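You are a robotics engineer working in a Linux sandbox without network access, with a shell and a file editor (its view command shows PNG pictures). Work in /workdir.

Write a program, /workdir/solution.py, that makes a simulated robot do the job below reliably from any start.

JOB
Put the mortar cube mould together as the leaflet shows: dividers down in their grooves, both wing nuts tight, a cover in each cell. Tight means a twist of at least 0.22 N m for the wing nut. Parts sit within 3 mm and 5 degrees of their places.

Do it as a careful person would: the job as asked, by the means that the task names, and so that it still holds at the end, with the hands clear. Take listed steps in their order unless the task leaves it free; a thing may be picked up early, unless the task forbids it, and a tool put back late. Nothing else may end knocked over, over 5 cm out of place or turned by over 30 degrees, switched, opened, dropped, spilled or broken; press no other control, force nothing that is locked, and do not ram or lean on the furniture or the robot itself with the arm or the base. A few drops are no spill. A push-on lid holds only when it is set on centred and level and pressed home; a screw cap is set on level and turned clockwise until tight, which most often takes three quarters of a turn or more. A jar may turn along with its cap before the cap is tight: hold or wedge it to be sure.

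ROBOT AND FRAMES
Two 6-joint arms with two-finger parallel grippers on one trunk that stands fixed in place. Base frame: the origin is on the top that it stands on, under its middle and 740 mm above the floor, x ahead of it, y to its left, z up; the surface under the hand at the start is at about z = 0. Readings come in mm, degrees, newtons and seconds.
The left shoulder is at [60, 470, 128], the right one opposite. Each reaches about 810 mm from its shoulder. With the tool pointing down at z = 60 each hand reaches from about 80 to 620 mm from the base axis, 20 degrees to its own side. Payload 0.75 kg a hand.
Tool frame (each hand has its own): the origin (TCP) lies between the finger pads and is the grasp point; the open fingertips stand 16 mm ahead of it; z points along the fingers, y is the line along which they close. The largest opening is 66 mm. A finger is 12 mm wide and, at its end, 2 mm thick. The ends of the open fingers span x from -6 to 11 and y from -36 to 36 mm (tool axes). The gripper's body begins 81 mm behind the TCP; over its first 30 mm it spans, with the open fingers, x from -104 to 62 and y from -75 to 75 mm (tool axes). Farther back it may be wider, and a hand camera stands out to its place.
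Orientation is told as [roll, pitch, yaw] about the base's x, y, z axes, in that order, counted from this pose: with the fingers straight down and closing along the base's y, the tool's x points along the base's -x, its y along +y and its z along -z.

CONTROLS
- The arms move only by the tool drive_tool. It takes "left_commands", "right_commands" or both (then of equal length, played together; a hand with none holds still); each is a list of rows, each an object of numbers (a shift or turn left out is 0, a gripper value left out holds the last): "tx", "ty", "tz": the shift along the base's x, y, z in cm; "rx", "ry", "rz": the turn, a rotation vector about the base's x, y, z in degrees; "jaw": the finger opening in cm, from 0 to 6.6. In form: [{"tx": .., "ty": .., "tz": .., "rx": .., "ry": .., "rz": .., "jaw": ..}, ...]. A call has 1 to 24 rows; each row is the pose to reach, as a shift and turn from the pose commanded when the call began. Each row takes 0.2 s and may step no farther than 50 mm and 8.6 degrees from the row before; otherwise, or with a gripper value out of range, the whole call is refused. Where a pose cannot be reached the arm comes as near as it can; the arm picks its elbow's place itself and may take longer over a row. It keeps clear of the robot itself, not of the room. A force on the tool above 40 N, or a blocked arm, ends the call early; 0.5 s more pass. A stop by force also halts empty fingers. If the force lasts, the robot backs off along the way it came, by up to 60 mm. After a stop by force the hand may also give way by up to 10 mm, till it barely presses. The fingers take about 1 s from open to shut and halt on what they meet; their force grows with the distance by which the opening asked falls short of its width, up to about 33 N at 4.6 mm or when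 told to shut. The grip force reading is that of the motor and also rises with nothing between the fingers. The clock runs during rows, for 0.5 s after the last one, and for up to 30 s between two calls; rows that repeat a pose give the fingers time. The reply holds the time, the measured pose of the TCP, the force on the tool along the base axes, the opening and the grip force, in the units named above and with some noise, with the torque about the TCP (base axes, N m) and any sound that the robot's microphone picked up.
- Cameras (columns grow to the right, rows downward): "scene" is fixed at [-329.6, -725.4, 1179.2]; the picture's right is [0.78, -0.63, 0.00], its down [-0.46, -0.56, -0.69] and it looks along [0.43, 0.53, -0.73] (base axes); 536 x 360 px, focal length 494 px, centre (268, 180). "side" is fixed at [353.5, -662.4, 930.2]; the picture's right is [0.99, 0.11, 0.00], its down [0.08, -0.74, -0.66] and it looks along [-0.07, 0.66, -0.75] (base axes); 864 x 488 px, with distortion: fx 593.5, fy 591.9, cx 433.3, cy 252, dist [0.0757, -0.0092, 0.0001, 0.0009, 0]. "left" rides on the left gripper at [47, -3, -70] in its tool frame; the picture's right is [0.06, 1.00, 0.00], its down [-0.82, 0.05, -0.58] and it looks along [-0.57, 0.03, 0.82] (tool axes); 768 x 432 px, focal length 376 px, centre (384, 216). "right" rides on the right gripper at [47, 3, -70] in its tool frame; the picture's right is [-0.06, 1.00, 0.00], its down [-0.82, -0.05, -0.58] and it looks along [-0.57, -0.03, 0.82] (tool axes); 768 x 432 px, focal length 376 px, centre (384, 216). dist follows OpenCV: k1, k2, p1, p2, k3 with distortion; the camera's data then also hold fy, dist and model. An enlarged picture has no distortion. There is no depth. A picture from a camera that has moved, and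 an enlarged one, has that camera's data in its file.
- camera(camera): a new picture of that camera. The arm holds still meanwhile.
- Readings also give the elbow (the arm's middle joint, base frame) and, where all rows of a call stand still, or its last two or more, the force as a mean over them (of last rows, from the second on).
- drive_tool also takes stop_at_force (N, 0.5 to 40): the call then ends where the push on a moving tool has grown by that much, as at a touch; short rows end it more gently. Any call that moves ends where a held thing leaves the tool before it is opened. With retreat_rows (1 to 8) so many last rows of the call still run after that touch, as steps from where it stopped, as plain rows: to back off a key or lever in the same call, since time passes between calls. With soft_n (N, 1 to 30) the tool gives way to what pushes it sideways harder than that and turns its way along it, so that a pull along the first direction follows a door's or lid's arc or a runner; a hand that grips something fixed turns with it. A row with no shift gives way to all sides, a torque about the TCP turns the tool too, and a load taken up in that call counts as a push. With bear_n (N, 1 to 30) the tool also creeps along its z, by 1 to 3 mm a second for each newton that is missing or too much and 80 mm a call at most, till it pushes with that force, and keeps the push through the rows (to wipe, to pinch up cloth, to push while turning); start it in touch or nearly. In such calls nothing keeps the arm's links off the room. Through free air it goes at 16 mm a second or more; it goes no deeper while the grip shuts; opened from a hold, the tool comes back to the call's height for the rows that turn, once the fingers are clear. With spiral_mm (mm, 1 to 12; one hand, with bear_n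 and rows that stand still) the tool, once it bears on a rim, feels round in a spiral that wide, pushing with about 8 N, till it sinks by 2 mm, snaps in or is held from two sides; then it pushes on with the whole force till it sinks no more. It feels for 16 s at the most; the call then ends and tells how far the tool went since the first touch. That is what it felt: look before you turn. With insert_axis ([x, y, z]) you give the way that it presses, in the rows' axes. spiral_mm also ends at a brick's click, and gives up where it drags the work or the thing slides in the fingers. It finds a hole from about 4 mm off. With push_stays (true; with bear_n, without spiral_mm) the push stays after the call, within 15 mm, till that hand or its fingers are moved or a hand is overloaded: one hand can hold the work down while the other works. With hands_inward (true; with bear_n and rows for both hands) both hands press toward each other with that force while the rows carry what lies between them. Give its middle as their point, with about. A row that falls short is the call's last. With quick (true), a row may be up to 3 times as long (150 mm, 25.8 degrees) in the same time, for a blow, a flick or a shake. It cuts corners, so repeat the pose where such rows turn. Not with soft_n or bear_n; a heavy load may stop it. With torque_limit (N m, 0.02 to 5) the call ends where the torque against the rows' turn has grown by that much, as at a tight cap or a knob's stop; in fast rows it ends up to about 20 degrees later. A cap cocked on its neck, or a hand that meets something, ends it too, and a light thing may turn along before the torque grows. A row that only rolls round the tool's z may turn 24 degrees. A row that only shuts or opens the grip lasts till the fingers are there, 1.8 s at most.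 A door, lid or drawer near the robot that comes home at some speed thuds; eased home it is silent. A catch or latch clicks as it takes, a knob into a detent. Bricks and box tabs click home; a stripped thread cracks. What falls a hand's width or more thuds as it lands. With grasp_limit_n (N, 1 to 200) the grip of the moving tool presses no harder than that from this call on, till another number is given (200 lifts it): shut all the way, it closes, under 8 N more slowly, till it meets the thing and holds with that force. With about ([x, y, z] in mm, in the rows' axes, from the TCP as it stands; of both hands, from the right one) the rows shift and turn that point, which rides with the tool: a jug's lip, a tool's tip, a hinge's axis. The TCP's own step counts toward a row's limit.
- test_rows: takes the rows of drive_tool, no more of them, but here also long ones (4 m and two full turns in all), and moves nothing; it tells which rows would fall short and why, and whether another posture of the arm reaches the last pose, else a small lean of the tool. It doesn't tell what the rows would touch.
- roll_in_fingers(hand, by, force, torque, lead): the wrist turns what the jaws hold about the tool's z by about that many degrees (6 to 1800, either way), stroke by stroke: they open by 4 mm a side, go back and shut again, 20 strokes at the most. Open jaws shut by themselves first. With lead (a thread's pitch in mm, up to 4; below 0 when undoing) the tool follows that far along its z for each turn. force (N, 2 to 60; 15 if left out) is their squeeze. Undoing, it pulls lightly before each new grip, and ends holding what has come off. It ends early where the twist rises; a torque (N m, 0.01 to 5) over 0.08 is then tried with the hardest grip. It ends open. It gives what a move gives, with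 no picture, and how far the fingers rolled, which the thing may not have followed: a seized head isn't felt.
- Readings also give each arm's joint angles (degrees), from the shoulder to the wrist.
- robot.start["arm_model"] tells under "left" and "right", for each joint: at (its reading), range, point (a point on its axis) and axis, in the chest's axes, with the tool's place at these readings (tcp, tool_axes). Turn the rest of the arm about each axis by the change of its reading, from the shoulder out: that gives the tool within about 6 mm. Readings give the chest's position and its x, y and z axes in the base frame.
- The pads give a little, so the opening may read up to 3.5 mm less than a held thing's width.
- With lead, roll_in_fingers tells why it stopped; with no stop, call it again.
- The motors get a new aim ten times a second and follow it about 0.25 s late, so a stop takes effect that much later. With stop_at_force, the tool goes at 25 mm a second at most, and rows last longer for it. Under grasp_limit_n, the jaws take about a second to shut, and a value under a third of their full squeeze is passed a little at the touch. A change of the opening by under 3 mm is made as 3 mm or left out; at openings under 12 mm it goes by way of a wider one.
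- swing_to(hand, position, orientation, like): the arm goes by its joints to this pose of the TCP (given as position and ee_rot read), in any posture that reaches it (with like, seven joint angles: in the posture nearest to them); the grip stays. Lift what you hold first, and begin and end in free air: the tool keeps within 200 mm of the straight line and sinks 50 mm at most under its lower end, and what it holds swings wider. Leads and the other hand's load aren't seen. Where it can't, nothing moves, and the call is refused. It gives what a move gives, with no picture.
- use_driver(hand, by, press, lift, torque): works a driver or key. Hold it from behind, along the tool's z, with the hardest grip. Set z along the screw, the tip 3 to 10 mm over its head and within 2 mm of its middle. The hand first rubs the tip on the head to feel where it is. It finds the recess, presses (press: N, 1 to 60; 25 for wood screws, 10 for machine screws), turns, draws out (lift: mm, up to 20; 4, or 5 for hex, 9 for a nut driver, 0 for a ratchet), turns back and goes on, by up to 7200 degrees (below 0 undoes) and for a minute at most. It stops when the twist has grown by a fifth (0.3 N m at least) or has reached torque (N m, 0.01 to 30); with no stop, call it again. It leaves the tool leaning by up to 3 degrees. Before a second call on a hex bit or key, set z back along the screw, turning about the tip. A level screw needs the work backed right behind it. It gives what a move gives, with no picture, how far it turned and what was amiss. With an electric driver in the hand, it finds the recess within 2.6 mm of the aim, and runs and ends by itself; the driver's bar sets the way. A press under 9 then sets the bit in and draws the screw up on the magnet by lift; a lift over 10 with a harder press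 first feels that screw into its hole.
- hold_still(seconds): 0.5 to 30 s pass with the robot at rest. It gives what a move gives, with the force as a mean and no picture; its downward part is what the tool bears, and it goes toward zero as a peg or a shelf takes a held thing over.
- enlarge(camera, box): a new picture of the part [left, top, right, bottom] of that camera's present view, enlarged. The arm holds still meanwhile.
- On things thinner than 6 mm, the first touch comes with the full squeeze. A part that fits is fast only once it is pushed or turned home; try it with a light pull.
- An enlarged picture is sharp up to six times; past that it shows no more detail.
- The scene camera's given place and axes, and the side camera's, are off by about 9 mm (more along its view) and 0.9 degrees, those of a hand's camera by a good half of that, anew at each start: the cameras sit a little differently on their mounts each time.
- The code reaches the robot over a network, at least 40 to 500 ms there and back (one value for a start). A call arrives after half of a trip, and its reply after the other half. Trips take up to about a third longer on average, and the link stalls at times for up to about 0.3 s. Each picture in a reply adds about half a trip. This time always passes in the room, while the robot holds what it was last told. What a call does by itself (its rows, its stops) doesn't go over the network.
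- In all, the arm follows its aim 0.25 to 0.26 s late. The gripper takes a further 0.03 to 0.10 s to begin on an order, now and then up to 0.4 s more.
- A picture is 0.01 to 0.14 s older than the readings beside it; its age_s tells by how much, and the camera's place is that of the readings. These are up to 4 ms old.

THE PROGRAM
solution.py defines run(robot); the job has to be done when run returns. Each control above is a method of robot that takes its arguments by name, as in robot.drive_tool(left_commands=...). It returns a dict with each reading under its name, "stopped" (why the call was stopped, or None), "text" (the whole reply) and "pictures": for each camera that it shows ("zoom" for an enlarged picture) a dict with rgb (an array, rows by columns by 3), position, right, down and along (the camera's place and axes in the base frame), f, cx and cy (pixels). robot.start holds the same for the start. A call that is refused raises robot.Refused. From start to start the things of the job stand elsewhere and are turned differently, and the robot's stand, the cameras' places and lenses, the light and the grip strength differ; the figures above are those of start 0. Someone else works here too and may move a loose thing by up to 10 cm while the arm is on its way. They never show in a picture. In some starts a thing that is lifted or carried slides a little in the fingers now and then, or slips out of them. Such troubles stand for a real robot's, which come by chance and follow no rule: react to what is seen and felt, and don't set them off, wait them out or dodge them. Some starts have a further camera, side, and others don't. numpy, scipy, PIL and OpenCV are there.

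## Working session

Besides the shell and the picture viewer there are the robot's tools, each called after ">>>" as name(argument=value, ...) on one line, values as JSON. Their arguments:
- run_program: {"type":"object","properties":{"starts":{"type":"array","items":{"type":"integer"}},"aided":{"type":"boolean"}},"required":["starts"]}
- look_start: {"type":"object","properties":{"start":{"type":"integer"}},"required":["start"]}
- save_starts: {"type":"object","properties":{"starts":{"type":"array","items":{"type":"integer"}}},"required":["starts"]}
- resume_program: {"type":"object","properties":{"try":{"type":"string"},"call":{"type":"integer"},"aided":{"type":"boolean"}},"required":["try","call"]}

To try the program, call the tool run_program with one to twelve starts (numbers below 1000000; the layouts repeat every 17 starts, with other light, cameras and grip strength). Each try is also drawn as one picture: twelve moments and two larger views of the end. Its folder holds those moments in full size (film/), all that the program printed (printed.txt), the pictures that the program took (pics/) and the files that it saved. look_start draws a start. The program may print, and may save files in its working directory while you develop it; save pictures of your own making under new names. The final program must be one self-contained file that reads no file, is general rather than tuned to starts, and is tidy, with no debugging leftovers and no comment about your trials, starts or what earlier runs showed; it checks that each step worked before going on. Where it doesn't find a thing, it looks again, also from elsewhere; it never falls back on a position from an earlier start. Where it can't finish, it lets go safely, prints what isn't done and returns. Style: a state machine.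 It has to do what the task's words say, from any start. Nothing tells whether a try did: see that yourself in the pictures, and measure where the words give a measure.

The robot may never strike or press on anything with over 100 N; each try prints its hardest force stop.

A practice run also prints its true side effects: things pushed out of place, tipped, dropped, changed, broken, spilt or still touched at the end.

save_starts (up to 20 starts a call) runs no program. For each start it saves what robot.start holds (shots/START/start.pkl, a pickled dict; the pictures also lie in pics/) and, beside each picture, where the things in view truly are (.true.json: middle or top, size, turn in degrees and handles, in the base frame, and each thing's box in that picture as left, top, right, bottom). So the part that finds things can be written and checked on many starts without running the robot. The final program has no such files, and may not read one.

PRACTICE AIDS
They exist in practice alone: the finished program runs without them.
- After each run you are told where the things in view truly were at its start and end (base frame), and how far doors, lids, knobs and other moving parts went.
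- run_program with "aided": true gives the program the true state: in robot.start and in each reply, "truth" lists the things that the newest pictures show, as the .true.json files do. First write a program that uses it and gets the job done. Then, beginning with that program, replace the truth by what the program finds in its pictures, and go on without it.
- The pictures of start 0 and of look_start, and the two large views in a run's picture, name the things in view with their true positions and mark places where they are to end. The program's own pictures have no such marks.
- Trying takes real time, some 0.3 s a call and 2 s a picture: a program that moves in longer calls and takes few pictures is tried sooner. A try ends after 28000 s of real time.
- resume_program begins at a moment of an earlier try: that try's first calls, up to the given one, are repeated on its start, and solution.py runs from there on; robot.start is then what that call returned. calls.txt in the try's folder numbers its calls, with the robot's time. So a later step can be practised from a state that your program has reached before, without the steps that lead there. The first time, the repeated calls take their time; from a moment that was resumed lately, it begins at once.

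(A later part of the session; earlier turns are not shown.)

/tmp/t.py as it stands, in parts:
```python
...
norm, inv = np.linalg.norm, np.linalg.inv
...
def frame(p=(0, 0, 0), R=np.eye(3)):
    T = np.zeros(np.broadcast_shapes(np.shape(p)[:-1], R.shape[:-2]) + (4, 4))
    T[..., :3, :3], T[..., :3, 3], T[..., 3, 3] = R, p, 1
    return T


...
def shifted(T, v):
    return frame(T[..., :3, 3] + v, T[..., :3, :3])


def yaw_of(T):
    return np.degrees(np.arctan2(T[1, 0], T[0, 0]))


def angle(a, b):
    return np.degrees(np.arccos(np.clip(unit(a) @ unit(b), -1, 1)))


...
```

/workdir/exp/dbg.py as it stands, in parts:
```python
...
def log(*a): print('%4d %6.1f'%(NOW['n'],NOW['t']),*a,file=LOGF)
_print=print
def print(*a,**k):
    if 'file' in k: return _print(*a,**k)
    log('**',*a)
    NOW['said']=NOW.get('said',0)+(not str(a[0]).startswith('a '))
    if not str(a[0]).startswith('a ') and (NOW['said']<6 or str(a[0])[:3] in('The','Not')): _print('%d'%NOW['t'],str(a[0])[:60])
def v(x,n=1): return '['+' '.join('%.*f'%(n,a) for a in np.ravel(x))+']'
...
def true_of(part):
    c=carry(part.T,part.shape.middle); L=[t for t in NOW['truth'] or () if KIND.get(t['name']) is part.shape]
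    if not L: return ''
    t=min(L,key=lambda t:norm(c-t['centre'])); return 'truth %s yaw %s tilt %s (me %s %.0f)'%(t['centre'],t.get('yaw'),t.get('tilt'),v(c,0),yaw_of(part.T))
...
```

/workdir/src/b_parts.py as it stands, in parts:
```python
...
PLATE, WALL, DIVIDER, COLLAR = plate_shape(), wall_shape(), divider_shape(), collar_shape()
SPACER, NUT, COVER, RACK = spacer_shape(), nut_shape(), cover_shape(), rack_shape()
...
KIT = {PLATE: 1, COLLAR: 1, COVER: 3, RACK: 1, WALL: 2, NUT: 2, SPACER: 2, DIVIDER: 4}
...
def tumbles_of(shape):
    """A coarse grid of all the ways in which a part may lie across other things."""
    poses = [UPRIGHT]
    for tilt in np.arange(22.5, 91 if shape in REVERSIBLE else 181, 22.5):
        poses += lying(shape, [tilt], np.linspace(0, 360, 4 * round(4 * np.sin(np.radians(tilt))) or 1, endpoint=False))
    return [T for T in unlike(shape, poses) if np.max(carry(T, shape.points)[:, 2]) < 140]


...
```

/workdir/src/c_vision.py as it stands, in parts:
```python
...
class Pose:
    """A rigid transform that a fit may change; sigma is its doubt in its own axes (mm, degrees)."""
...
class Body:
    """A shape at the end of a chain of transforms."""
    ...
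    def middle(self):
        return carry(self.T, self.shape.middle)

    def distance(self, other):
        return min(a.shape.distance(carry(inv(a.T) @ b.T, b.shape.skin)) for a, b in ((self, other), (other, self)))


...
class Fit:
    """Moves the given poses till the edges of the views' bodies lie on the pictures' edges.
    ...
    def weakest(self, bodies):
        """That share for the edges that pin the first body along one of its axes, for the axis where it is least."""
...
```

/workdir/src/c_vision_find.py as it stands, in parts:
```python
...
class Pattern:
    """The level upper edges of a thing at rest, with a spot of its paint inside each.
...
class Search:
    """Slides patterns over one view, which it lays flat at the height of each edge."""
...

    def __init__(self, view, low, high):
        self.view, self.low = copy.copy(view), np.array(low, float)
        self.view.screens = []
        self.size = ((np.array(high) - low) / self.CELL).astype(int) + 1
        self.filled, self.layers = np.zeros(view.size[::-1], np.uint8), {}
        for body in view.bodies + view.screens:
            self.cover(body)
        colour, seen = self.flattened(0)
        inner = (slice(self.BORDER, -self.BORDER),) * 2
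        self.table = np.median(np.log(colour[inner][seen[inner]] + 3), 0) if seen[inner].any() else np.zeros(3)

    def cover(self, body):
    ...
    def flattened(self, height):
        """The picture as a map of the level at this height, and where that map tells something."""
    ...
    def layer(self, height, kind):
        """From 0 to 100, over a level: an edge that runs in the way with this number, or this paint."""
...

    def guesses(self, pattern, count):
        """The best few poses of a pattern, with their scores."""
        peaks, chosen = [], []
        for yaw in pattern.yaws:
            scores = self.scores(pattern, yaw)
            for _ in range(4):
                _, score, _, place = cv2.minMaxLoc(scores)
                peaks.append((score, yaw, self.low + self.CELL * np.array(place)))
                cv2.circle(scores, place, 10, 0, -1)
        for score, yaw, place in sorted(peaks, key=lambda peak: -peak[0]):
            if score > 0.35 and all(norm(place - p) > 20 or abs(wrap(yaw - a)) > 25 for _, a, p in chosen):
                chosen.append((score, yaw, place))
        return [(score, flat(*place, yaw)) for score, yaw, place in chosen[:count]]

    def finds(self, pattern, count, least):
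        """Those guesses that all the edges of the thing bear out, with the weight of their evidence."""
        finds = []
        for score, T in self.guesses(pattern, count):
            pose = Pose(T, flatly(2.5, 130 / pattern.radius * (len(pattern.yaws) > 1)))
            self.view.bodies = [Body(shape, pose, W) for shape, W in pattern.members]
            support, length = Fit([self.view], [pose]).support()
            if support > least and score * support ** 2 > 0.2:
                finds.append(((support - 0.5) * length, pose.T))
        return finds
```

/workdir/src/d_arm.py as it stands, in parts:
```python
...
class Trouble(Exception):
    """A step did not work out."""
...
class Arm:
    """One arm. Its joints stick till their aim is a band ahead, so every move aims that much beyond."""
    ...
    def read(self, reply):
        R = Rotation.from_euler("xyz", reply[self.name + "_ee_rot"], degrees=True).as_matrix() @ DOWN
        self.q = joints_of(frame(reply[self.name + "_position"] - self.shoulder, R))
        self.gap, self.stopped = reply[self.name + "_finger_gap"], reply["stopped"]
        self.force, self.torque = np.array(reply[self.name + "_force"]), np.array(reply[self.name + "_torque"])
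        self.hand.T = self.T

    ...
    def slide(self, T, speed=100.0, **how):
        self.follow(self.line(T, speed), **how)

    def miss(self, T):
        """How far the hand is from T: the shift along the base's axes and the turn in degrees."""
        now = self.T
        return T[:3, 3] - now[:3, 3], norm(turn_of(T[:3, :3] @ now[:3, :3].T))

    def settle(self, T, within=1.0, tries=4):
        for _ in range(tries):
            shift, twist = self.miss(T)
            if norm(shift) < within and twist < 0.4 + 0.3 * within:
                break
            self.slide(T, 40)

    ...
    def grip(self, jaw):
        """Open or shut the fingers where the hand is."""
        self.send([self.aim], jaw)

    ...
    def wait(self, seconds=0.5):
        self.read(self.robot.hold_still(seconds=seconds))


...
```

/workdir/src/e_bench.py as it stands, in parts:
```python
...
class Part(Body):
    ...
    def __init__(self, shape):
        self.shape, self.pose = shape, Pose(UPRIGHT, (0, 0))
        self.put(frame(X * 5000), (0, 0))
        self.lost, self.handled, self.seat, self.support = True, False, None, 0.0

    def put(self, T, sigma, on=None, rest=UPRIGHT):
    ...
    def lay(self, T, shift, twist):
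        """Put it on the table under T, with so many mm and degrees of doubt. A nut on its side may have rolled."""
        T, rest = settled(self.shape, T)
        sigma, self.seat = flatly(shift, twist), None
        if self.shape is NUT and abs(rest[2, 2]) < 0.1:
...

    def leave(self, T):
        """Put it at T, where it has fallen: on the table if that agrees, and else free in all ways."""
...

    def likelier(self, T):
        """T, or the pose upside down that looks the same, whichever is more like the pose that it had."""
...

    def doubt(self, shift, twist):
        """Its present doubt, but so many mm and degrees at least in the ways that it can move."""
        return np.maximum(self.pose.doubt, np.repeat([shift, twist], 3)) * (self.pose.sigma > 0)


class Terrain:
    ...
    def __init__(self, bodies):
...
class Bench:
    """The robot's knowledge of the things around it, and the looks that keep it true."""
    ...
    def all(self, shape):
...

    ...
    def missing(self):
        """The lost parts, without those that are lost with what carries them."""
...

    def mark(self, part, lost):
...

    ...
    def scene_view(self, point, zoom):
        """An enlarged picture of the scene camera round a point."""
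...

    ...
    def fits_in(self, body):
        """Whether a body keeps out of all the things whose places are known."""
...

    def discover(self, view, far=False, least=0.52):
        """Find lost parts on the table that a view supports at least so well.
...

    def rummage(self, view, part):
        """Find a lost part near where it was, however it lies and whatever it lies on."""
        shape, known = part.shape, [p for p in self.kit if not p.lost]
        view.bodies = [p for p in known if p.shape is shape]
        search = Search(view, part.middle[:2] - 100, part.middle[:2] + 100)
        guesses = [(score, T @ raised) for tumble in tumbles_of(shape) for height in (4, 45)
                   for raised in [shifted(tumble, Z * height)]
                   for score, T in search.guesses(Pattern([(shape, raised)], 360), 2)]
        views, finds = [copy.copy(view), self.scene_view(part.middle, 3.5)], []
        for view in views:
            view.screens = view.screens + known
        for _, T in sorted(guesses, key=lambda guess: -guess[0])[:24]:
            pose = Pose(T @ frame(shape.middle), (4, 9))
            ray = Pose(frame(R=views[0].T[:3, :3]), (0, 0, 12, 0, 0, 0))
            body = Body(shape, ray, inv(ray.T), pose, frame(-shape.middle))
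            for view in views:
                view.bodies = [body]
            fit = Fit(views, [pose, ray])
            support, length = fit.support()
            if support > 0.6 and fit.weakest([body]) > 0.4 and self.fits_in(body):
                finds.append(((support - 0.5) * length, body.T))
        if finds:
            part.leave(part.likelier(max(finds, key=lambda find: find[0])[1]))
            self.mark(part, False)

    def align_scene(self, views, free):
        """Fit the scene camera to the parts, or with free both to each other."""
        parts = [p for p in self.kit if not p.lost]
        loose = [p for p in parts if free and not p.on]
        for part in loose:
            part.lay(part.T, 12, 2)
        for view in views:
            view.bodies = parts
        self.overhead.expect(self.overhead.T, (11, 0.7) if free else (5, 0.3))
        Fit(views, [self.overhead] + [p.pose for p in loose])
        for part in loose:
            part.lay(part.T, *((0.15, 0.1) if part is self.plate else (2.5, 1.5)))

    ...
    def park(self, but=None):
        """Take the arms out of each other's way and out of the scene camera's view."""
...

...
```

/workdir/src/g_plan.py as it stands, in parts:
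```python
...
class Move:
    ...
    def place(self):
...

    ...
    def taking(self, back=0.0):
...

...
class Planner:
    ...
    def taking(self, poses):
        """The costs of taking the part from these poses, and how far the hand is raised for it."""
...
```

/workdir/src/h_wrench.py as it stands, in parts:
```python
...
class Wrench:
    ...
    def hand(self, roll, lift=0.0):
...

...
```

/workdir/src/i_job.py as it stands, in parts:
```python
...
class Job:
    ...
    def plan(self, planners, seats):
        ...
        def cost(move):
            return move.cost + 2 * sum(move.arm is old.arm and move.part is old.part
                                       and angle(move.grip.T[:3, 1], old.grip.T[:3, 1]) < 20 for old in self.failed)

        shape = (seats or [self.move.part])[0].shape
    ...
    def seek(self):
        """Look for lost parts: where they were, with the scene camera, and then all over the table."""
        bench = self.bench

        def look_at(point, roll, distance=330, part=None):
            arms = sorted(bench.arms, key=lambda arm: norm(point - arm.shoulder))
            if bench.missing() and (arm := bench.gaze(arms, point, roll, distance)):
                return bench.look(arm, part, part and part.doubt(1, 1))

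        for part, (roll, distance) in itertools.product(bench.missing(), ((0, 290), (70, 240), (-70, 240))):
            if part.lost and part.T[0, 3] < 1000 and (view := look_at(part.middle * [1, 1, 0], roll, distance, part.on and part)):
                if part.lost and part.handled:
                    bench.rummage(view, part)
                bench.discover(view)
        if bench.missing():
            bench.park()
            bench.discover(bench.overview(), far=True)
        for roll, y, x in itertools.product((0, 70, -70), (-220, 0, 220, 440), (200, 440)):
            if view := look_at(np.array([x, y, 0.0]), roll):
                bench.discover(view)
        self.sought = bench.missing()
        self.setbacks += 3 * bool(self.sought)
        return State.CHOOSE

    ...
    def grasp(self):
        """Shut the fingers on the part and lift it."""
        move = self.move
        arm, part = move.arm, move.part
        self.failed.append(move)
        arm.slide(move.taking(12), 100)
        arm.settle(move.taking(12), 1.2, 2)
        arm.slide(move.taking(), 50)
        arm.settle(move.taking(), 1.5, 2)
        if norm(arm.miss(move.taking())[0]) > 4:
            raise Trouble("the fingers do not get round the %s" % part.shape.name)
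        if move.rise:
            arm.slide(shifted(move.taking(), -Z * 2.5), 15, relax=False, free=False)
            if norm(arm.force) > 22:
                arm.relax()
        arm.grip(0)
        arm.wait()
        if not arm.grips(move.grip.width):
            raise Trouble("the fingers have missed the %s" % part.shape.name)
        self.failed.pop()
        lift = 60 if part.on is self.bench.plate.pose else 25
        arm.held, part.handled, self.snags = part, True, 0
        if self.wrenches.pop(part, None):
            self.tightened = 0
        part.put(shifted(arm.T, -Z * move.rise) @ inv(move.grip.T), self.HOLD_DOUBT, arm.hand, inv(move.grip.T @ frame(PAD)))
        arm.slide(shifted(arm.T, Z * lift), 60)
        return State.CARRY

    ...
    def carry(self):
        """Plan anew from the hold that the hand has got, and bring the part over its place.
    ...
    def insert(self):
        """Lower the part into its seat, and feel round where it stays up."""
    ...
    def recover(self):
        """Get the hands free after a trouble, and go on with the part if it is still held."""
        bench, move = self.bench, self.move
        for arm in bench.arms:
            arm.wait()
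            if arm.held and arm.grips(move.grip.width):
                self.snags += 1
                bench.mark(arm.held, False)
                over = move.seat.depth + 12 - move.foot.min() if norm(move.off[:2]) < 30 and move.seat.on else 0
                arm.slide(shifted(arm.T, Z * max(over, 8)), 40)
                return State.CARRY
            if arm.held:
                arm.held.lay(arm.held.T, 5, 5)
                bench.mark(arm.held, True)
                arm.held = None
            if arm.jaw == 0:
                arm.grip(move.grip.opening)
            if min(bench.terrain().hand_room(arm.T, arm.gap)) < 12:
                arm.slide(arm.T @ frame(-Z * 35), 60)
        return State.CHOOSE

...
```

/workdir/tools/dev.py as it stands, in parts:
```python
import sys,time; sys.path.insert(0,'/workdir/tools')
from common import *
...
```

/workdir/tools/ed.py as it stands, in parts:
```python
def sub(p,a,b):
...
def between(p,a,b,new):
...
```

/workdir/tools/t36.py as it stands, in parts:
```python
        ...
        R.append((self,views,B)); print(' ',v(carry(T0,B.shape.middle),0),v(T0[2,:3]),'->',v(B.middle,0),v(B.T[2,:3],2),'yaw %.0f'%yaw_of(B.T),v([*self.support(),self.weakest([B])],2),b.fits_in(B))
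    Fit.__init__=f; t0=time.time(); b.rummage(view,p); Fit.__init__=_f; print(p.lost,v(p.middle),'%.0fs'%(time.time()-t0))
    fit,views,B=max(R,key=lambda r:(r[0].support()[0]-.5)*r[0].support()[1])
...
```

View /workdir/view/a.png

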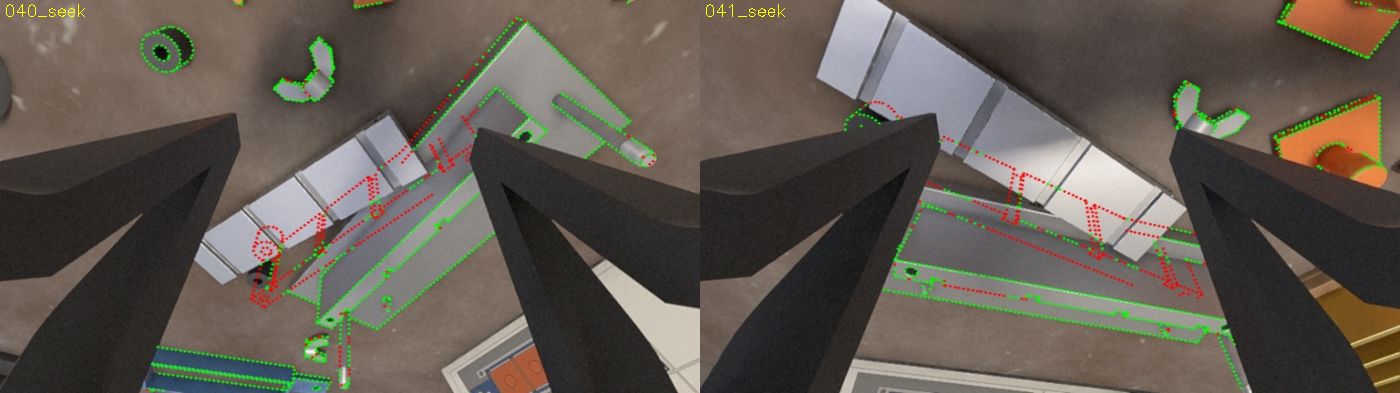

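```bash
cd /workdir; cat src/d_arm.py
```

```text
# ---------------------------------------------------------------- the arms

UPPER_ARM, FOREARM, HAND = np.array([59.57, 0, 300.04]), 300.0, 199.75
FULL_OPENING = 66.0


class Trouble(Exception):
    """A step did not work out."""


def links(q):
    """From the shoulder: the tool's frame, and a point on each joint's axis with that axis."""
    q = np.moveaxis(q, -1, 0)
    upper = spin(Z, q[0]) @ spin(Y, q[1])
    lower = upper @ spin(Y, q[2])
    rolled = lower @ spin(Z, q[3])
    R = rolled @ spin(Y, q[4]) @ spin(Z, q[5])
    elbow = upper @ UPPER_ARM
    wrist = elbow + FOREARM * lower[..., 2]
    axes = [Z + 0 * elbow, upper[..., 1], upper[..., 1], lower[..., 2], rolled[..., 1], R[..., 2]]
    return (frame(wrist + HAND * R[..., 2], R),
            np.stack([0 * elbow, 0 * elbow, elbow, wrist, wrist, wrist], -2), np.stack(axes, -2))


def joints_of(T):
    """The joint angles, elbow up, that bring the tool nearest to T, from the shoulder."""
    x, y, z = np.moveaxis(T[..., :3, 3] - HAND * T[..., :3, 2], -1, 0)
    upper = norm(UPPER_ARM)
    cos = np.clip((x * x + y * y + z * z - upper ** 2 - FOREARM ** 2) / (2 * upper * FOREARM), -1, 1)
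    bend, crank = np.arccos(cos), np.arctan2(UPPER_ARM[0], UPPER_ARM[2])
    lean = np.arctan2(np.hypot(x, y), z) - np.arctan2(FOREARM * np.sin(bend), upper + FOREARM * cos)
    waist, shoulder, elbow = np.degrees([np.arctan2(y, x), lean - crank, bend + crank])
    M = spin(Y, -shoulder - elbow) @ spin(Z, -waist) @ T[..., :3, :3]
    wrist = np.degrees([np.arctan2(M[..., 1, 2], M[..., 0, 2]), np.arccos(np.clip(M[..., 2, 2], -1, 1)),
                        np.arctan2(M[..., 2, 1], -M[..., 2, 0])])
    return np.stack([waist, shoulder, elbow, *wrist], -1)


def torques(q, load=0.0):
    """What the arm's weight and a load at the tool put on each joint, in N m."""
    T, points, axes = links(q)
    elbow, wrist = points[..., 2, :], points[..., 3, :]
    total = np.zeros(np.shape(q))
    for weight, middle, count in ((7.8, 0.65 * elbow, 2), (7.4, 0.45 * elbow + 0.55 * wrist, 3),
                                  (7.8, T[..., :3, :] @ [-12, 0, -115, 1], 6), (load, T[..., :3, 3], 6)):
        lever = middle[..., None, :] - points
        total[..., :count] += weight * (lever[..., 0] * axes[..., 1] - lever[..., 1] * axes[..., 0])[..., :count] / 1000
    return total


class Calibration:
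    """Where a hand truly is for given joint readings, learnt from its camera's pictures.

    Its numbers: the joints' offsets, their give under weight, the shoulder's pose, the tool's pose.
    """

    SIGMA = np.r_[[3] * 6, 0, [0.2] * 5, 16, 16, 7, [0.4] * 3, [1.5] * 3, [0.4] * 3]
    FLOOR = np.diag(np.repeat([0.4, 0.1], 3) ** 2)

    def __init__(self, shoulder):
        self.shoulder, self.sightings = shoulder, []
        self.errors, self.spread = np.zeros(24), np.eye(24)

    @property
    def ready(self):
        return len(self.sightings) >= 4

    @property
    def shift(self):
        """How far the robot stands from where the frame of the pictures has it."""
        return (self.errors * self.SIGMA)[12:15] * [1, 1, 0]

    def _parts(self, q, load):
        offsets, give, base, tool = np.split(self.errors * self.SIGMA, 4)
        return offsets + give * torques(q, load), nudge(frame(self.shoulder), base), nudge(np.eye(4), tool)

    def pose(self, q, load=0.0):
        bend, base, tool = self._parts(q, load)
        return base @ links(q + bend)[0] @ tool

    def joints(self, T, load=0.0):
        _, base, tool = self._parts(np.zeros(6), 0)
        q = joints_of(inv(base) @ T @ inv(tool))
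        return q - self._parts(q - self.errors[:6] * self.SIGMA[:6], load)[0]

    def slopes(self, q):
        T, points, axes = links(q + self._parts(q, 0)[0])
        p, R = T[:3, 3], T[:3, :3]

        def turning(points, axes):
            return np.c_[np.radians(np.cross(axes, p - points)) @ R, axes @ R].T

        joints = turning(points, axes)
        shifts = np.r_[R.T, np.zeros((3, 3))]
        return np.c_[joints, joints * torques(q), shifts, turning(0, np.eye(3)), np.eye(6)] * self.SIGMA

    def doubt(self, q):
        J = self.slopes(q)
        return np.sqrt(np.diag(J @ self.spread @ J.T + self.FLOOR))

    def learn(self, q, hand):
        self.sightings.append((q, hand.T, np.linalg.inv(hand.spread + self.FLOOR)))
        for _ in range(3 if len(self.sightings) < 8 else 1):
            H, pull = np.eye(24), -self.errors
            for q, T, weight in self.sightings:
                J, miss = self.slopes(q), step_between(self.pose(q), T)
                if len(self.sightings) > 5:
                    weight = weight / (1 + miss @ weight @ miss / 30)
                H, pull = H + J.T @ weight @ J, pull + J.T @ weight @ miss
            self.spread = np.linalg.inv(H)
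            self.errors = self.errors + self.spread @ pull


class Arm:
    """One arm. Its joints stick till their aim is a band ahead, so every move aims that much beyond."""

    LOW, HIGH = np.array([-75.5, -30, 34, -160, 15, -168]), np.array([63, 67, 160, 160, 122, 168])
    STIFFNESS = np.array([4.0, 2.1, 3.0, 0.7, 1.4, 0.4])
    JOINT_STEP = np.array([4.0, 4.0, 4.5, 7.0, 6.0, 7.5])

    def __init__(self, robot, name):
        self.robot, self.name, self.side = robot, name, 1 if name == "left" else -1
        self.shoulder = np.array([60.0, 470.0 * self.side, 128.0])
        self.calibration = Calibration(self.shoulder)
        self.low, self.high = self.LOW.copy(), self.HIGH.copy()
        self.low[0], self.high[0] = sorted([self.side * self.LOW[0], self.side * self.HIGH[0]])
        self.parked = np.array([-5.0, -10, 90, 0, 100, 0] if name == "left" else [-45.0, 20, 75, 0, 85, 0])
        self.offset, self.hand = np.eye(4), Pose(np.eye(4), (1, 1))
        self.held, self.jaw = None, FULL_OPENING
        self.wait()
        self.aim = self.q - self.sag(self.q)
        camera = camera_frame(robot.camera(camera=name)["pictures"][name])
        self.mount = Pose(inv(shifted(links(self.q)[0], self.shoulder)) @ camera, (3.5, 3.5, 5, 0.35, 0.35, 0.35))

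    def find_camera(self):
        """Learn how the hand's camera sits from the fingers in its pictures."""
        views = []
        for jaw in (36, 10, FULL_OPENING):
            self.grip(jaw)
            views.append(View(self.robot.camera(camera=self.name)["pictures"][self.name], self.mount))
            views[-1].bodies = gripper(np.eye(4), self.gap)[:2]
        if Fit(views, [self.mount]).support()[0] < 0.6:
            self.mount.T = self.mount.prior
            raise Trouble("the %s camera does not show the fingers" % self.name)

    def read(self, reply):
        R = Rotation.from_euler("xyz", reply[self.name + "_ee_rot"], degrees=True).as_matrix() @ DOWN
        self.q = joints_of(frame(reply[self.name + "_position"] - self.shoulder, R))
        self.gap, self.stopped = reply[self.name + "_finger_gap"], reply["stopped"]
        self.force, self.torque = np.array(reply[self.name + "_force"]), np.array(reply[self.name + "_torque"])
        self.hand.T = self.T

    @property
    def load(self):
        return self.held.shape.weight if self.held else 0.0

    @property
    def twist(self):
        """The torque against a roll that turns clockwise as the hand sees it, in N m."""
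        return -self.torque @ self.T[:3, 2]

    def pose_at(self, q):
        T = self.calibration.pose(q, self.load)
        return frame(T[..., :3, 3] + self.offset[:3, 3], self.offset[:3, :3] @ T[..., :3, :3])

    @property
    def T(self):
        return self.pose_at(self.q)

    def limbs(self):
        ends = links(self.q)[1][1:4] + self.shoulder
        across = spin(Z, self.q[0]) @ Y
        return [Body(LIMB, frame(a, np.c_[np.cross(across, unit(b - a)), across, unit(b - a)]))
                for a, b in zip(ends, ends[1:])]

    def seen_at(self, T):
        """Take T as the hand's true pose, here and nearby."""
        model = self.calibration.pose(self.q, self.load)
        self.offset, self.hand.T = frame(T[:3, 3] - model[:3, 3], T[:3, :3] @ model[:3, :3].T), T

    def joints(self, T):
        plain = frame(T[..., :3, 3] - self.offset[:3, 3], self.offset[:3, :3].T @ T[..., :3, :3])
        return self.calibration.joints(plain, self.load)

    def farthest_back(self, q):
        """The least shoulder angle at which the upper arm stays off a wall beside the robot."""
        return -np.degrees(np.arcsin(0.25 / np.sin(np.radians(-self.side * q[..., 0])).clip(0.25, 1)))

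    def room(self, q):
        """How many degrees the joint nearest to its limit has left."""
        return np.minimum(np.minimum(q - self.low, self.high - q).min(-1), q[..., 1] - self.farthest_back(q))

    def strain(self, q):
        """How awkward a posture is. Near full stretch the joints' friction reads as a large force."""
        room = self.room(q)
        cost = (25 / (q[..., 2] - 22).clip(1)) ** 4 + 3 / (room.clip(0) + 3) + (8 / q[..., 4].clip(1)) ** 2
        return np.where(room < 0, np.inf, cost)

    def band(self, q):
        return np.array([0.12, 0.35 + 0.1 * abs(torques(q, self.load)[1]), 0.42, 0.18, 0.23, 0.17])

    def sag(self, q):
        weight = torques(q)
        return (torques(q, self.load) - weight) / self.STIFFNESS + weight * [0, 0.2, 0.1, 0, 0, 0]

    def rows(self, aims, **more):
        """The rows of one call that lead through these joint aims."""
        start, turned, rows = links(self.aim)[0], np.zeros(3), []
        for T in links(np.array(aims))[0]:
            short = turn_of(T[:3, :3] @ start[:3, :3].T)
            turned = min(short, short - 360 * unit(short), key=lambda vector: norm(vector - turned))
            values = np.r_[(T[:3, 3] - start[:3, 3]) / 10, turned]
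            rows.append(dict(zip(("tx", "ty", "tz", "rx", "ry", "rz"), map(float, values)), **more))
        return {self.name + "_commands": rows}

    def send(self, aims, jaw=None, expect_stop=False, **options):
        """Play joint aims, one for each row or more where a step is too long. False after an expected stop."""
        steps, last = [], self.aim
        for aim in aims:
            step = step_between(links(last)[0], links(aim)[0])
            count = int(max(norm(step[:3]) / 47, norm(step[3:]) / 8.2)) + 1
            steps += list(np.linspace(last, aim, count + 1)[1:])
            last = aim
        self.jaw = self.jaw if jaw is None else jaw
        for first in range(0, len(steps), 24):
            call = steps[first:first + 24]
            self.read(self.robot.drive_tool(**self.rows(call, jaw=self.jaw / 10), **options))
            self.aim = self.q - self.sag(self.q) if self.stopped else call[-1]
            if self.stopped and not expect_stop:
                raise Trouble("the %s hand was stopped: %s" % (self.name, self.stopped))
            if self.stopped:
                return False
        return True

    def reaches(self, hands):
        """Whether the robot itself finds these poses, in turn, in reach and clear of its body."""
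        goals = self.joints(np.array(hands))
        above = goals[0] + [0, -15, 0, 0, 15, 0]
        lead = np.linspace(self.aim, above.clip(self.low, self.high), 15)[1:]
        verdict = self.robot.test_rows(**self.rows([*lead, *goals])).get(self.name + " hand would fall short", "")
        return all(int(row) <= len(lead) for row in re.findall(r"\d+", verdict.split("(")[0]))

    def follow(self, path, jaw=None, relax=True, free=True, **options):
        """Move through joint angles, one set for each row.

        With relax the joints end unstrained. A free move is one that touches nothing:
        what it falls short by is then put down to the model and not to a push.
        """
        path = np.array([self.q, *path])
        moving = np.ptp(path, axis=0) > 0.04
        ways = np.sign(np.diff(path, axis=0)) * moving
        ways = np.vstack([ways[:1], ways])
        aims = [q - self.sag(q) + way * self.band(q) for q, way in zip(path, ways)]
        aims += [aims[-1], path[-1] - self.sag(path[-1])] if relax else []
        before = self.q
        if self.send(aims, jaw, **options) and free:
            band, neutral = self.band(self.q), self.q - self.sag(self.q)
            slid = (ways[-1] * (self.q - before) > 0.3) | (np.ptp(path, axis=0) > 3)
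            self.aim = neutral + np.where(slid, 0 if relax else ways[-1] * band,
                                          np.clip(self.aim - neutral, -band, band))

    def duration(self, path):
        """The rows that each leg of a path needs. Near full stretch a brisk move reads as a large force."""
        steps = np.abs(np.diff(path, axis=0)) / self.JOINT_STEP
        steps[:, 1:3] /= ((np.minimum(path[1:], path[:-1])[:, 2:3] - 38) / 45).clip(0.2, 1)
        return steps.max(1)

    @staticmethod
    def eased(count):
        """Shares of a way for about so many rows at full speed, with a gentle start and end."""
        steps = np.ones(int(np.ceil(count)))
        steps = np.r_[0.5, steps, 0.55, 0.2] if count > 1.5 else steps if count > 0 else np.ones(1)
        return np.cumsum(steps) / steps.sum()

    def line(self, T, speed=100.0):
        """Joint angles along the straight way to T, at a speed in mm a second."""
        start = self.T
        step = step_between(start, T)
        count = max(norm(step[:3]) / (0.2 * speed), self.duration(np.array([self.q, self.joints(T)]))[0])
        return [self.joints(nudge(start, share * step)) for share in self.eased(count)]

    def slide(self, T, speed=100.0, **how):
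        self.follow(self.line(T, speed), **how)

    def miss(self, T):
        """How far the hand is from T: the shift along the base's axes and the turn in degrees."""
        now = self.T
        return T[:3, 3] - now[:3, 3], norm(turn_of(T[:3, :3] @ now[:3, :3].T))

    def settle(self, T, within=1.0, tries=4):
        for _ in range(tries):
            shift, twist = self.miss(T)
            if norm(shift) < within and twist < 0.4 + 0.3 * within:
                break
            self.slide(T, 40)

    def relax(self):
        """Stop pushing."""
        self.send([self.q - self.sag(self.q)])

    def grip(self, jaw):
        """Open or shut the fingers where the hand is."""
        self.send([self.aim], jaw)

    def grips(self, width):
        """Whether the shut fingers have something of about this width between them."""
        return max(width - 5, 1.5) < self.gap < width + 4

    def wait(self, seconds=0.5):
        self.read(self.robot.hold_still(seconds=seconds))


def finger_skin(gap):
    return np.vstack([shape.skin + Y * side * gap / 2 for side, shape in FINGERS.items()])


def gripper(hand, gap):
    return [Body(shape, hand, frame(Y * side * gap / 2)) for side, shape in FINGERS.items()] + [Body(PALM, hand)]
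```

```bash
cd /workdir; grep -n "^def \|^class \|    def " src/a_geometry.py | tr '\n' ';'; echo; sed -n '/^class Shape/,/^    def edge/p' src/a_geometry.py | head -30; sed -n '/def finish/,$p' src/a_geometry.py
```

```text
19:def unit(v):;23:def turn(vector):;28:def turn_of(R):;33:def spin(axis, degrees):;40:def frame(p=(0, 0, 0), R=np.eye(3)):;46:def flat(x, y, yaw, z=0.0):;50:def carry(T, points):;54:def nudge(T, step):;59:def step_between(A, B):;64:def shifted(T, v):;68:def yaw_of(T):;72:def angle(a, b):;76:def wrap(a, period=360):;80:def corners(low, high):;84:class Solid:;87:    def __init__(self, points):;95:    def hides(self, points, eye):;111:    def distance(self, points):;114:    def skin(self, spacing):;125:class Shape:;130:    def __init__(self, name, paint, weight=0.0, period=360):;134:    def _add(self, *columns):;137:    def edge(self, a, b, n1, n2, hollow=False):;146:    def _faces(self, points, tangent, n1, n2, hollow):;151:    def rim(self, x, y, z, r, up=1, bore=False, hollow=False):;157:    def outline(self, points, normal, depth, skip=(), back=True):;171:    def block(self, low, high):;174:    def box(self, low, high, **how):;179:    def cone(self, x, y, z0, r0, z1, r1, seen=True):;187:    def finish(self, spacing=6.0):;196:    def edges_for(self, eye):;215:    def hides(self, points, eye):;227:    def distance(self, points):;
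class Shape:
    """A rigid part: sampled edges that a camera can see, and convex solids."""

    SPACING = 0.7

    def __init__(self, name, paint, weight=0.0, period=360):
        self.name, self.paint, self.weight, self.period = name, paint, weight, period
        self.runs, self.cones, self.solids = [], [], []

    def _add(self, *columns):
        self.runs.append(np.stack(np.broadcast_arrays(*columns), 1))

    def edge(self, a, b, n1, n2, hollow=False):
    def finish(self, spacing=6.0):
        self.points = np.vstack([s.points for s in self.solids])
        self.middle = (self.points.min(0) + self.points.max(0)) / 2
        self.radius = norm(self.points - self.middle, axis=1).max()
        self.skin = np.vstack([s.skin(spacing) for s in self.solids])
        self.samples = np.concatenate(self.runs + [np.zeros((0, 6, 3))])
        self.run_of = np.repeat(np.arange(len(self.runs)), [len(r) for r in self.runs])
        return self

    def edges_for(self, eye):
        """Samples (point, tangent, two normals, two ways into the faces) and their run numbers."""
        samples, runs, run = [self.samples], [self.run_of], len(self.runs)
        for x, y, z0, r0, z1, r1 in self.cones:
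            dx, dy = eye[0] - x, eye[1] - y
            cos = (r0 + (r1 - r0) * (eye[2] - z0) / (z1 - z0)) / max(np.hypot(dx, dy), 1e-6)
            count = int((z1 - z0) / self.SPACING + 0.618) + 1
            t = ((np.arange(count) + 0.5) / count)[:, None]
            for side in (-1, 1) if abs(cos) < 0.9 else ():
                a = np.arctan2(dy, dx) + side * np.arccos(cos)
                out = np.array([np.cos(a), np.sin(a), 0])
                low, high = [x, y, z0] + r0 * out, [x, y, z1] + r1 * out
                facing = unit(eye - low) * 0.3
                samples.append(np.stack(np.broadcast_arrays(
                    low + t * (high - low), unit(high - low), out + facing, out - facing, -out, -out), 1))
                runs.append(np.full(count, run))
                run += 1
        return np.concatenate(samples), np.concatenate(runs).astype(int)

    def hides(self, points, eye):
        hidden = np.zeros(len(points), bool)
        ray = points - eye
        t = np.clip(ray @ (self.middle - eye) / np.einsum("ij,ij->i", ray, ray), 0, 1)
        near = np.flatnonzero(norm(eye + ray * t[:, None] - self.middle, axis=1) < self.radius)
        for solid in self.solids:
            if len(near):
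                behind = solid.hides(points[near], eye)
                hidden[near[behind]] = True
                near = near[~behind]
        return hidden

    def distance(self, points):
        """How far the nearest of the points is from the shape; below 0 inside it."""
        return min(s.distance(points).min() for s in self.solids)
```

```bash
cd /workdir; cp -r src backup/src_0900; grep -ln "discover" tools/*.py | tr '\n' ' '; echo; cat tools/dev.py | head -20; cat > /tmp/e.py <<'EOF'
import sys; sys.path.insert(0,'/workdir/tools')
from ed import *
F='/workdir/src/c_vision_find.py'
sub(F,'''    def __init__(self, view, low, high):
        self.view, self.low''','''    def __init__(self, view, low, high, table=None):
        self.view, self.low''')
sub(F,'''        colour, seen = self.flattened(0)
        inner = (slice(self.BORDER, -self.BORDER),) * 2
        self.table = np.median(np.log(colour[inner][seen[inner]] + 3), 0) if seen[inner].any() else np.zeros(3)
''','''        self.table = self.commonest_colour() if table is None else table

    def commonest_colour(self):
        colour, seen = (layer[self.BORDER:-self.BORDER, self.BORDER:-self.BORDER] for layer in self.flattened(0))
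        return np.median(np.log(colour[seen] + 3), 0) if seen.any() else np.zeros(3)
''')
sub(F,'def guesses(self, pattern, count):','def guesses(self, pattern, count, least=0.35):')
sub(F,'if score > 0.35 and','if score > least and')
sub(F,'''            support, length = Fit([self.view], [pose]).support()
            if support > least and score * support ** 2 > 0.2:''','''            fit = Fit([self.view], [pose])
            support, length = fit.support()
            if support > least and score * support ** 2 > 0.2 and fit.weakest(self.view.bodies) > 0.33:''')
F='/workdir/src/e_bench.py'
between(F,'    def rummage(self, view, part):','    def align_scene','''    def borne(self, body):
        """Whether a body touches the table or something of the kit."""
        return carry(body.T, body.shape.points)[:, 2].min() < 4 or any(
            body.distance(p) < 4 for p in self.kit if not p.lost and norm(body.middle - p.middle) < body.shape.radius + p.shape.radius)

    def rummage(self, view, part, place):
        """Find a lost part near a place, however it lies and whatever it lies on."""
        shape, view.bodies = part.shape, [p for p in self.kit if not p.lost]
        known, table = view.bodies, Search(view, *self.AREA).table
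        view.bodies = [p for p in known if p.shape is shape]
        search = Search(view, place[:2] - 100, place[:2] + 100, table)
        guesses = [(score, T @ raised) for tumble in tumbles_of(shape) for height in (4, 45)
                   for raised in [shifted(tumble, Z * height)]
                   for score, T in search.guesses(Pattern([(shape, raised)], 360), 2, 0.1)]
        views, finds = [copy.copy(view), self.scene_view(place, 3.5)], []
        for view in views:
            view.screens = view.screens + known
        for _, T in sorted(guesses, key=lambda guess: -guess[0])[:24]:
            pose = Pose(T @ frame(shape.middle), (4, 9))
            ray = Pose(frame(R=views[0].T[:3, :3]), (0, 0, 12, 0, 0, 0))
            body = Body(shape, ray, inv(ray.T), pose, frame(-shape.middle))
            for view in views:
                view.bodies = [body]
            fit = Fit(views, [pose, ray])
            support, length = fit.support()
            if support > 0.6 and fit.weakest([body]) > 0.4 and self.fits_in(body) and self.borne(body):
                finds.append(((support - 0.5) * length, body.T))
        if finds:
            part.leave(part.likelier(max(finds, key=lambda find: find[0])[1]))
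            self.mark(part, False)

''')
EOF
python /tmp/e.py; cat tools/ed.py; cd tools; sed -i 's/b.rummage(view,p)/b.rummage(view,p,p.middle)/' t36.py; OMP_NUM_THREADS=1 python t36.py 049_start149 184 188 | cut -c1-130
```

```text
tools/sum.py tools/t16.py 
import sys,time; sys.path.insert(0,'/workdir/tools')
from common import *
for f in sorted(glob.glob('/workdir/src/*.py')): exec(compile(open(f).read(),f,'exec'))
exec(open('/workdir/exp/hooks.py').read())
class Rb:
    def __init__(s,i): s.start=start(i); s.start['truth']=truth(i)
    def hold_still(s,**k): return s.start
    def camera(s,**k): return s.start
def sub(p,a,b):
    s=open(p).read(); assert s.count(a)==1,(p,a[:60],s.count(a)); open(p,'w').write(s.replace(a,b))
def between(p,a,b,new):
    s=open(p).read(); i=s.index(a); j=s.index(b,i) if b else len(s); open(p,'w').write(s[:i]+new+s[j:])
lost at [288.9 41.9 25.0] wall
  [249 14 11] [0.0 -1.0 0.0] -> [248 16 15] [0.04 -0.99 -0.14] yaw 67 [0.91 2532.08 0.90] True
  [249 14 11] [0.0 -1.0 0.0] -> [248 16 15] [-0.04 -0.99 0.13] yaw -113 [0.92 2567.28 0.90] True
  [249 14 11] [0.0 1.0 0.0] -> [248 16 15] [-0.04 0.99 -0.14] yaw -113 [0.86 1216.96 0.85] True
  [249 16 11] [-0.0 1.0 0.0] -> [248 16 15] [0.05 0.99 0.14] yaw 67 [0.87 1238.14 0.86] True
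  [241 44 52] [-0.4 0.9 0.0] -> [260 45 17] [-0.03 0.99 -0.13] yaw -113 [0.70 1336.84 0.54] False
  [241 44 52] [0.4 0.9 0.0] -> [259 42 16] [0.05 0.99 0.13] yaw 67 [0.77 1316.00 0.61] False
  [359 44 109] [-0.4 -0.0 0.9] -> [357 49 111] [-0.35 0.13 0.93] yaw -45 [0.21 1625.49 0.16] True
  [247 18 20] [0.0 -0.9 0.4] -> [248 16 15] [-0.04 -0.99 0.13] yaw -113 [0.92 2567.34 0.90] True
  [359 44 109] [0.4 0.0 0.9] -> [359 36 97] [0.38 0.13 0.92] yaw 113 [0.31 1213.34 0.30] True
  [237 100 99] [-0.4 0.9 0.4] -> [252 81 60] [-0.15 0.93 0.35] yaw -109 [0.33 1618.27 0.27] True
  [241 46 52] [0.4 -0.9 0.0] -> [248 16 15] [0.04 -0.99 -0.13] yaw 67 [0.91 2534.48 0.89] True
  [239 20 20] [0.0 -0.9 0.4] -> [248 16 15] [0.04 -0.99 -0.14] yaw 67 [0.91 2531.63 0.90] True
  [241 46 52] [-0.4 -0.9 0.0] -> [245 42 51] [-0.35 -0.92 0.17] yaw -105 [0.45 2552.62 0.42] True
  [263 86 52] [0.4 0.9 0.0] -> [279 93 30] [0.15 0.98 0.14] yaw 68 [0.56 1263.23 0.53] False
  [339 94 61] [0.0 0.9 0.4] -> [346 82 53] [0.02 0.94 0.33] yaw -94 [0.65 977.57 0.43] False
  [247 18 20] [-0.0 0.9 0.4] -> [248 16 15] [0.05 0.99 0.14] yaw 67 [0.87 1238.06 0.85] True
  [259 86 52] [-0.4 0.9 0.0] -> [275 80 18] [-0.13 0.99 -0.11] yaw -112 [0.57 1257.95 0.35] False
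  [261 50 20] [-0.0 0.9 0.4] -> [259 42 16] [0.05 0.99 0.14] yaw 67 [0.77 1318.87 0.61] False
  [235 36 58] [-0.4 0.9 0.4] -> [235 39 58] [-0.33 0.90 0.27] yaw -101 [0.35 1540.58 0.30] True
  [231 52 64] [-0.4 -0.6 0.7] -> [232 53 61] [-0.37 -0.85 0.38] yaw -99 [0.36 2595.53 0.29] True
  [253 82 64] [-0.4 -0.6 0.7] -> [251 96 60] [-0.14 -0.80 0.58] yaw -90 [0.41 2843.70 0.35] True
  [255 46 27] [-0.0 0.7 0.7] -> [258 40 17] [0.03 0.99 0.13] yaw 67 [0.76 1260.18 0.65] False
  [289 76 71] [-0.0 0.4 0.9] -> [304 67 52] [0.01 0.33 0.94] yaw 87 [0.65 1585.66 0.54] False
  [271 98 99] [0.3 0.3 0.9] -> [281 92 92] [0.15 0.04 0.99] yaw 91 [0.49 1442.27 0.45] True
False [248.3 16.1 14.8] 26s
lost at [288.9 41.9 25.0] wall
  [249 16 11] [0.0 -1.0 0.0] -> [248 16 15] [-0.05 -0.99 0.13] yaw -112 [0.94 2232.44 0.94] True
  [249 18 11] [-0.0 1.0 0.0] -> [248 16 15] [-0.04 0.99 -0.13] yaw -113 [0.89 1042.01 0.89] True
  [251 18 11] [0.0 -1.0 0.0] -> [248 16 15] [0.05 -0.99 -0.13] yaw 67 [0.94 2214.20 0.94] True
  [319 42 61] [-0.0 0.9 0.4] -> [309 37 74] [-0.01 0.75 0.66] yaw -92 [0.75 1007.72 0.40] False
  [251 20 11] [0.0 1.0 0.0] -> [248 16 15] [0.04 0.99 0.13] yaw 67 [0.91 1045.84 0.90] True
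  [321 62 61] [-0.0 0.9 0.4] -> [305 59 73] [-0.02 0.62 0.78] yaw -92 [0.73 897.28 0.46] False
  [249 20 20] [0.0 0.9 0.4] -> [257 36 17] [-0.01 0.99 0.14] yaw 67 [0.73 969.88 0.60] False
  [345 52 27] [0.0 -0.7 0.7] -> [347 56 26] [0.05 -0.66 0.75] yaw -97 [0.53 1340.20 0.24] False
  [247 16 20] [0.0 -0.9 0.4] -> [248 16 15] [-0.05 -0.99 0.13] yaw -112 [0.94 2232.44 0.94] True
  [345 62 27] [0.0 0.7 0.7] -> [366 59 11] [0.17 0.71 0.68] yaw 101 [0.62 683.20 0.35] False
  [239 20 20] [0.0 -0.9 0.4] -> [248 16 15] [0.05 -0.99 -0.13] yaw 67 [0.94 2213.94 0.94] True
  [347 74 27] [0.0 -0.7 0.7] -> [372 83 9] [-0.20 -0.57 0.80] yaw -77 [0.53 1052.09 0.21] False
  [315 26 68] [-0.0 0.7 0.7] -> [303 21 78] [0.04 0.75 0.66] yaw -96 [0.64 988.61 0.34] False
  [289 30 68] [0.0 -0.7 0.7] -> [274 24 79] [0.01 -0.93 0.37] yaw -94 [0.51 1577.93 0.23] True
  [289 28 68] [0.0 0.7 0.7] -> [282 26 73] [-0.00 0.72 0.70] yaw 87 [0.66 866.54 0.43] True
  [317 72 68] [0.0 -0.7 0.7] -> [301 71 70] [0.01 -0.42 0.91] yaw 87 [0.67 918.88 0.41] False
  [343 42 27] [0.0 0.7 0.7] -> [355 45 18] [0.01 0.88 0.47] yaw 87 [0.46 776.85 0.45] False
  [257 40 20] [0.0 0.9 0.4] -> [259 42 17] [0.04 0.99 0.13] yaw 68 [0.90 1013.56 0.83] False
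  [341 54 30] [0.0 -0.4 0.9] -> [306 55 57] [0.01 -0.65 0.76] yaw -94 [0.51 1913.64 0.26] False
  [341 54 30] [0.0 0.4 0.9] -> [340 49 32] [0.12 0.58 0.81] yaw 96 [0.65 838.51 0.40] False
  [349 52 71] [0.0 0.4 0.9] -> [345 51 72] [-0.03 0.46 0.88] yaw 86 [0.71 695.23 0.33] True
  [299 76 71] [-0.0 0.4 0.9] -> [310 73 75] [-0.02 0.75 0.66] yaw -92 [0.76 874.29 0.43] False
  [345 56 29] [-0.0 0.0 1.0] -> [322 62 40] [0.00 0.63 0.78] yaw -93 [0.57 919.69 0.29] False
  [345 56 29] [0.0 -0.0 1.0] -> [320 60 37] [-0.02 -0.51 0.86] yaw 85 [0.44 644.65 0.40] False
False [248.2 15.9 15.0] 26s
```

```bash
cd /workdir; cat > /tmp/e.py <<'EOF'
import sys; sys.path.insert(0,'/workdir/tools')
from ed import *
F='/workdir/src/e_bench.py'
sub(F,'if support > 0.6 and fit.weakest([body]) > 0.4 and','if support > 0.66 and fit.weakest([body]) > 0.5 and')
sub(F,'''        self.lost, self.handled, self.seat, self.support = True, False, None, 0.0
''','''        self.lost, self.handled, self.seat, self.support, self.falls = True, False, None, 0.0, []
''')
sub(F,'''    def doubt(self, shift, twist):
        """Its present''','''    @property
    def haunts(self):
        """Where to look for it first: where it last seemed to be, and where it has fallen from the hand."""
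        return [self.middle][:int(self.middle[0] < 1000)] + [place for place in self.falls if norm(place - self.middle) > 40]

    def doubt(self, shift, twist):
        """Its present''')
F='/workdir/src/i_job.py'
between(F,'        for part, (roll, distance) in itertools.product(bench.missing()','        if bench.missing():\n            bench.park()','''        haunts = [(part, place) for part in bench.missing() for place in part.haunts]
        for (part, place), (roll, distance) in itertools.product(haunts, ((0, 290), (70, 240), (-70, 240))):
            if part.lost and (view := look_at(place * [1, 1, 0], roll, distance, part.on and part)):
                if part.lost and part.handled:
                    bench.rummage(view, part, place)
                bench.discover(view)
''')
sub(F,'''                arm.held.lay(arm.held.T, 5, 5)
''','''                arm.held.lay(arm.held.T, 5, 5)
                arm.held.falls = [arm.held.middle]
''')
sub(F,'''        arm.slide(move.taking(), 50)
        arm.settle(move.taking(), 1.5, 2)
        if norm(arm.miss(move.taking())[0]) > 4:''','''        around = shifted(move.taking(), Z * 2.5 * bool(move.rise))
        arm.slide(around, 50)
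        arm.settle(around, 1.5, 2)
        if norm(arm.miss(around)[0]) > 4:''')
sub(F,'''                                       and angle(move.grip.T[:3, 1], old.grip.T[:3, 1]) < 20 for old in self.failed)
''','''                                       and angle(move.grip.T[:3, 1], old.grip.T[:3, 1]) < 20 for old in self.failed) ** 2
''')
F='/workdir/src/d_arm.py'
sub(F,'''        """How awkward a posture is. Near full stretch the joints' friction reads as a large force."""
        room = self.room(q)
        cost = (25 / (q[..., 2] - 22).clip(1)) ** 4 + 3 / (room.clip(0) + 3) + (8 / q[..., 4].clip(1)) ** 2
''','''        """How awkward a posture is. Stretched or folded far, the arm reads its joints' friction as a large force."""
        room, elbow = self.room(q), q[..., 2]
        cost = (25 / (elbow - 22).clip(1)) ** 4 + (34 / (172 - elbow).clip(1)) ** 4
        cost += 3 / (room.clip(0) + 3) + (8 / q[..., 4].clip(1)) ** 2
''')
EOF
python /tmp/e.py
cat > exp/drop.py <<'EOF'
# deliberate drops in mid-carry, to practise the recovery
START=int(os.getcwd().split('start')[-1]); RNG=np.random.default_rng(START)
KINDS=[WALL,DIVIDER,COLLAR,SPACER,NUT,COVER]
DROPS={KINDS[k]:int(RNG.integers(KIT[KINDS[k]])) for k in RNG.choice(6,3,replace=False)}
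log('DROPS',{s.name:n for s,n in DROPS.items()})
_follow2=Arm.follow
def follow2(self,path,*a,**k):
    if NOW['state']=='carry' and self.held and self.held.shape in DROPS and len(path)>4:
        s=self.held.shape; DROPS[s]-=1
        if DROPS[s]<0:
            del DROPS[s]; n=max(1,int(len(path)*RNG.uniform(.25,.95))); _follow2(self,path[:n],*a,**k)
            log('DROP',s.name,v(self.held.middle,0)); _print('%d DROP %s'%(NOW['t'],s.name))
            self.grip(min(self.gap+22,66)); self.wait(); self.grip(0); raise Trouble('dropped')
    _follow2(self,path,*a,**k)
Arm.follow=follow2
_rum=Bench.rummage
def rummage(self,view,part,place):
    t0=time.process_time(); _rum(self,view,part,place); log('  rummage',part.shape.name,v(place,0),'none' if part.lost else '%s up %s yaw %.0f free %s'%(v(part.middle,0),v(part.T[2,:3],2),yaw_of(part.T),part.pose.sigma.all()),'%.0fs'%(time.process_time()-t0),true_of(part))
Bench.rummage=rummage
EOF
python - <<'EOF'
import re
s=open('/workdir/exp/drop.py').read(); i=s.index('_rum=')
open('/workdir/exp/dbg.py','a').write(s[i:]); open('/workdir/exp/drop.py','w').write(s[:i])
EOF
cat tools/t16.py | head -30; ./mk.sh dbg drop; python - <<'EOF'
import numpy as np
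K='wall divider collar spacer nut cover'.split()
for s in range(170,187):
    print(s,s%17,[K[k] for k in np.random.default_rng(s).choice(6,3,replace=False)],end='; ')
EOF
```

```text
from data import *
import json
ALL={s.name:s for s in (STAND,PALM,LIMB)}
class R2:
    def __init__(s,D): s.D=D; s.start=start(0)
    def hold_still(s,**k): return s.start
    def camera(s,camera):
        if camera=='scene': return dict(pictures=dict(scene=s.D['scene']))
        return start(0)
    def enlarge(s,camera,box):
        h,w=s.D['scene']['rgb'].shape[:2]; return dict(pictures=dict(zoom=s.D['tiles'][round(box[1]/h*3)*3+round(box[0]/w*3)]))
def pic(f): return json.load(open(f[:-3]+'json'))|dict(rgb=cv2.imread(f)[...,::-1].copy())
def from_run(run):
    P=glob.glob('/workdir/runs/'+run+'*')[0]+'/pics/'; fs=sorted(glob.glob(P+'*zoom.png'))[:9]; old=run.startswith('028')
    tiles=[pic(f) for f in fs]
    if not old: tiles=[tiles[(2-i)*3+2-j] for j in range(3) for i in range(3)]
    return dict(scene=pic([f for f in sorted(glob.glob(P+'*scene.png')) if f<fs[0]][-1]),tiles=tiles,truth=truth(int(P.split('start')[1].split('/')[0])%17))
_f=Search.finds
def finds(self,pattern,count):
    for score,T in self.guesses(pattern,count):
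        pose = Pose(T, flatly(2.5, 130 / pattern.radius * (len(pattern.yaws) > 1)))
        self.view.bodies = [Body(shape, pose, W) for shape, W in pattern.members]
        support, length = Fit([self.view], [pose]).support()
        name=pattern.members[0][0].name; c=carry(pose.T@pattern.members[0][1],pattern.members[0][0].middle)
        d=min([norm(c[:2]-t['centre'][:2]) for t in TRUTH if KIND.get(t['name']) is pattern.members[0][0] or name=='rack' and t['name']=='divider']+[999])
        if score*support>.25: OUT.append('%s %.2f/%.2f(%.0f)'%(name[:3],score,support,d))
    return _f(self,pattern,count)
if __name__=='__main__':
  V='-v' in sys.argv
  for k in [a for a in sys.argv[1:] if a!='-v']:
170 0 ['nut', 'spacer', 'cover']; 171 1 ['wall', 'spacer', 'nut']; 172 2 ['wall', 'divider', 'nut']; 173 3 ['nut', 'spacer', 'wall']; 174 4 ['nut', 'divider', 'wall']; 175 5 ['collar', 'wall', 'nut']; 176 6 ['spacer', 'nut', 'wall']; 177 7 ['nut', 'cover', 'collar']; 178 8 ['spacer', 'wall', 'collar']; 179 9 ['spacer', 'nut', 'wall']; 180 10 ['collar', 'wall', 'spacer']; 181 11 ['collar', 'cover', 'spacer']; 182 12 ['wall', 'cover', 'spacer']; 183 13 ['nut', 'spacer', 'cover']; 184 14 ['cover', 'divider', 'wall']; 185 15 ['divider', 'cover', 'nut']; 186 16 ['cover', 'wall', 'collar']; 
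```

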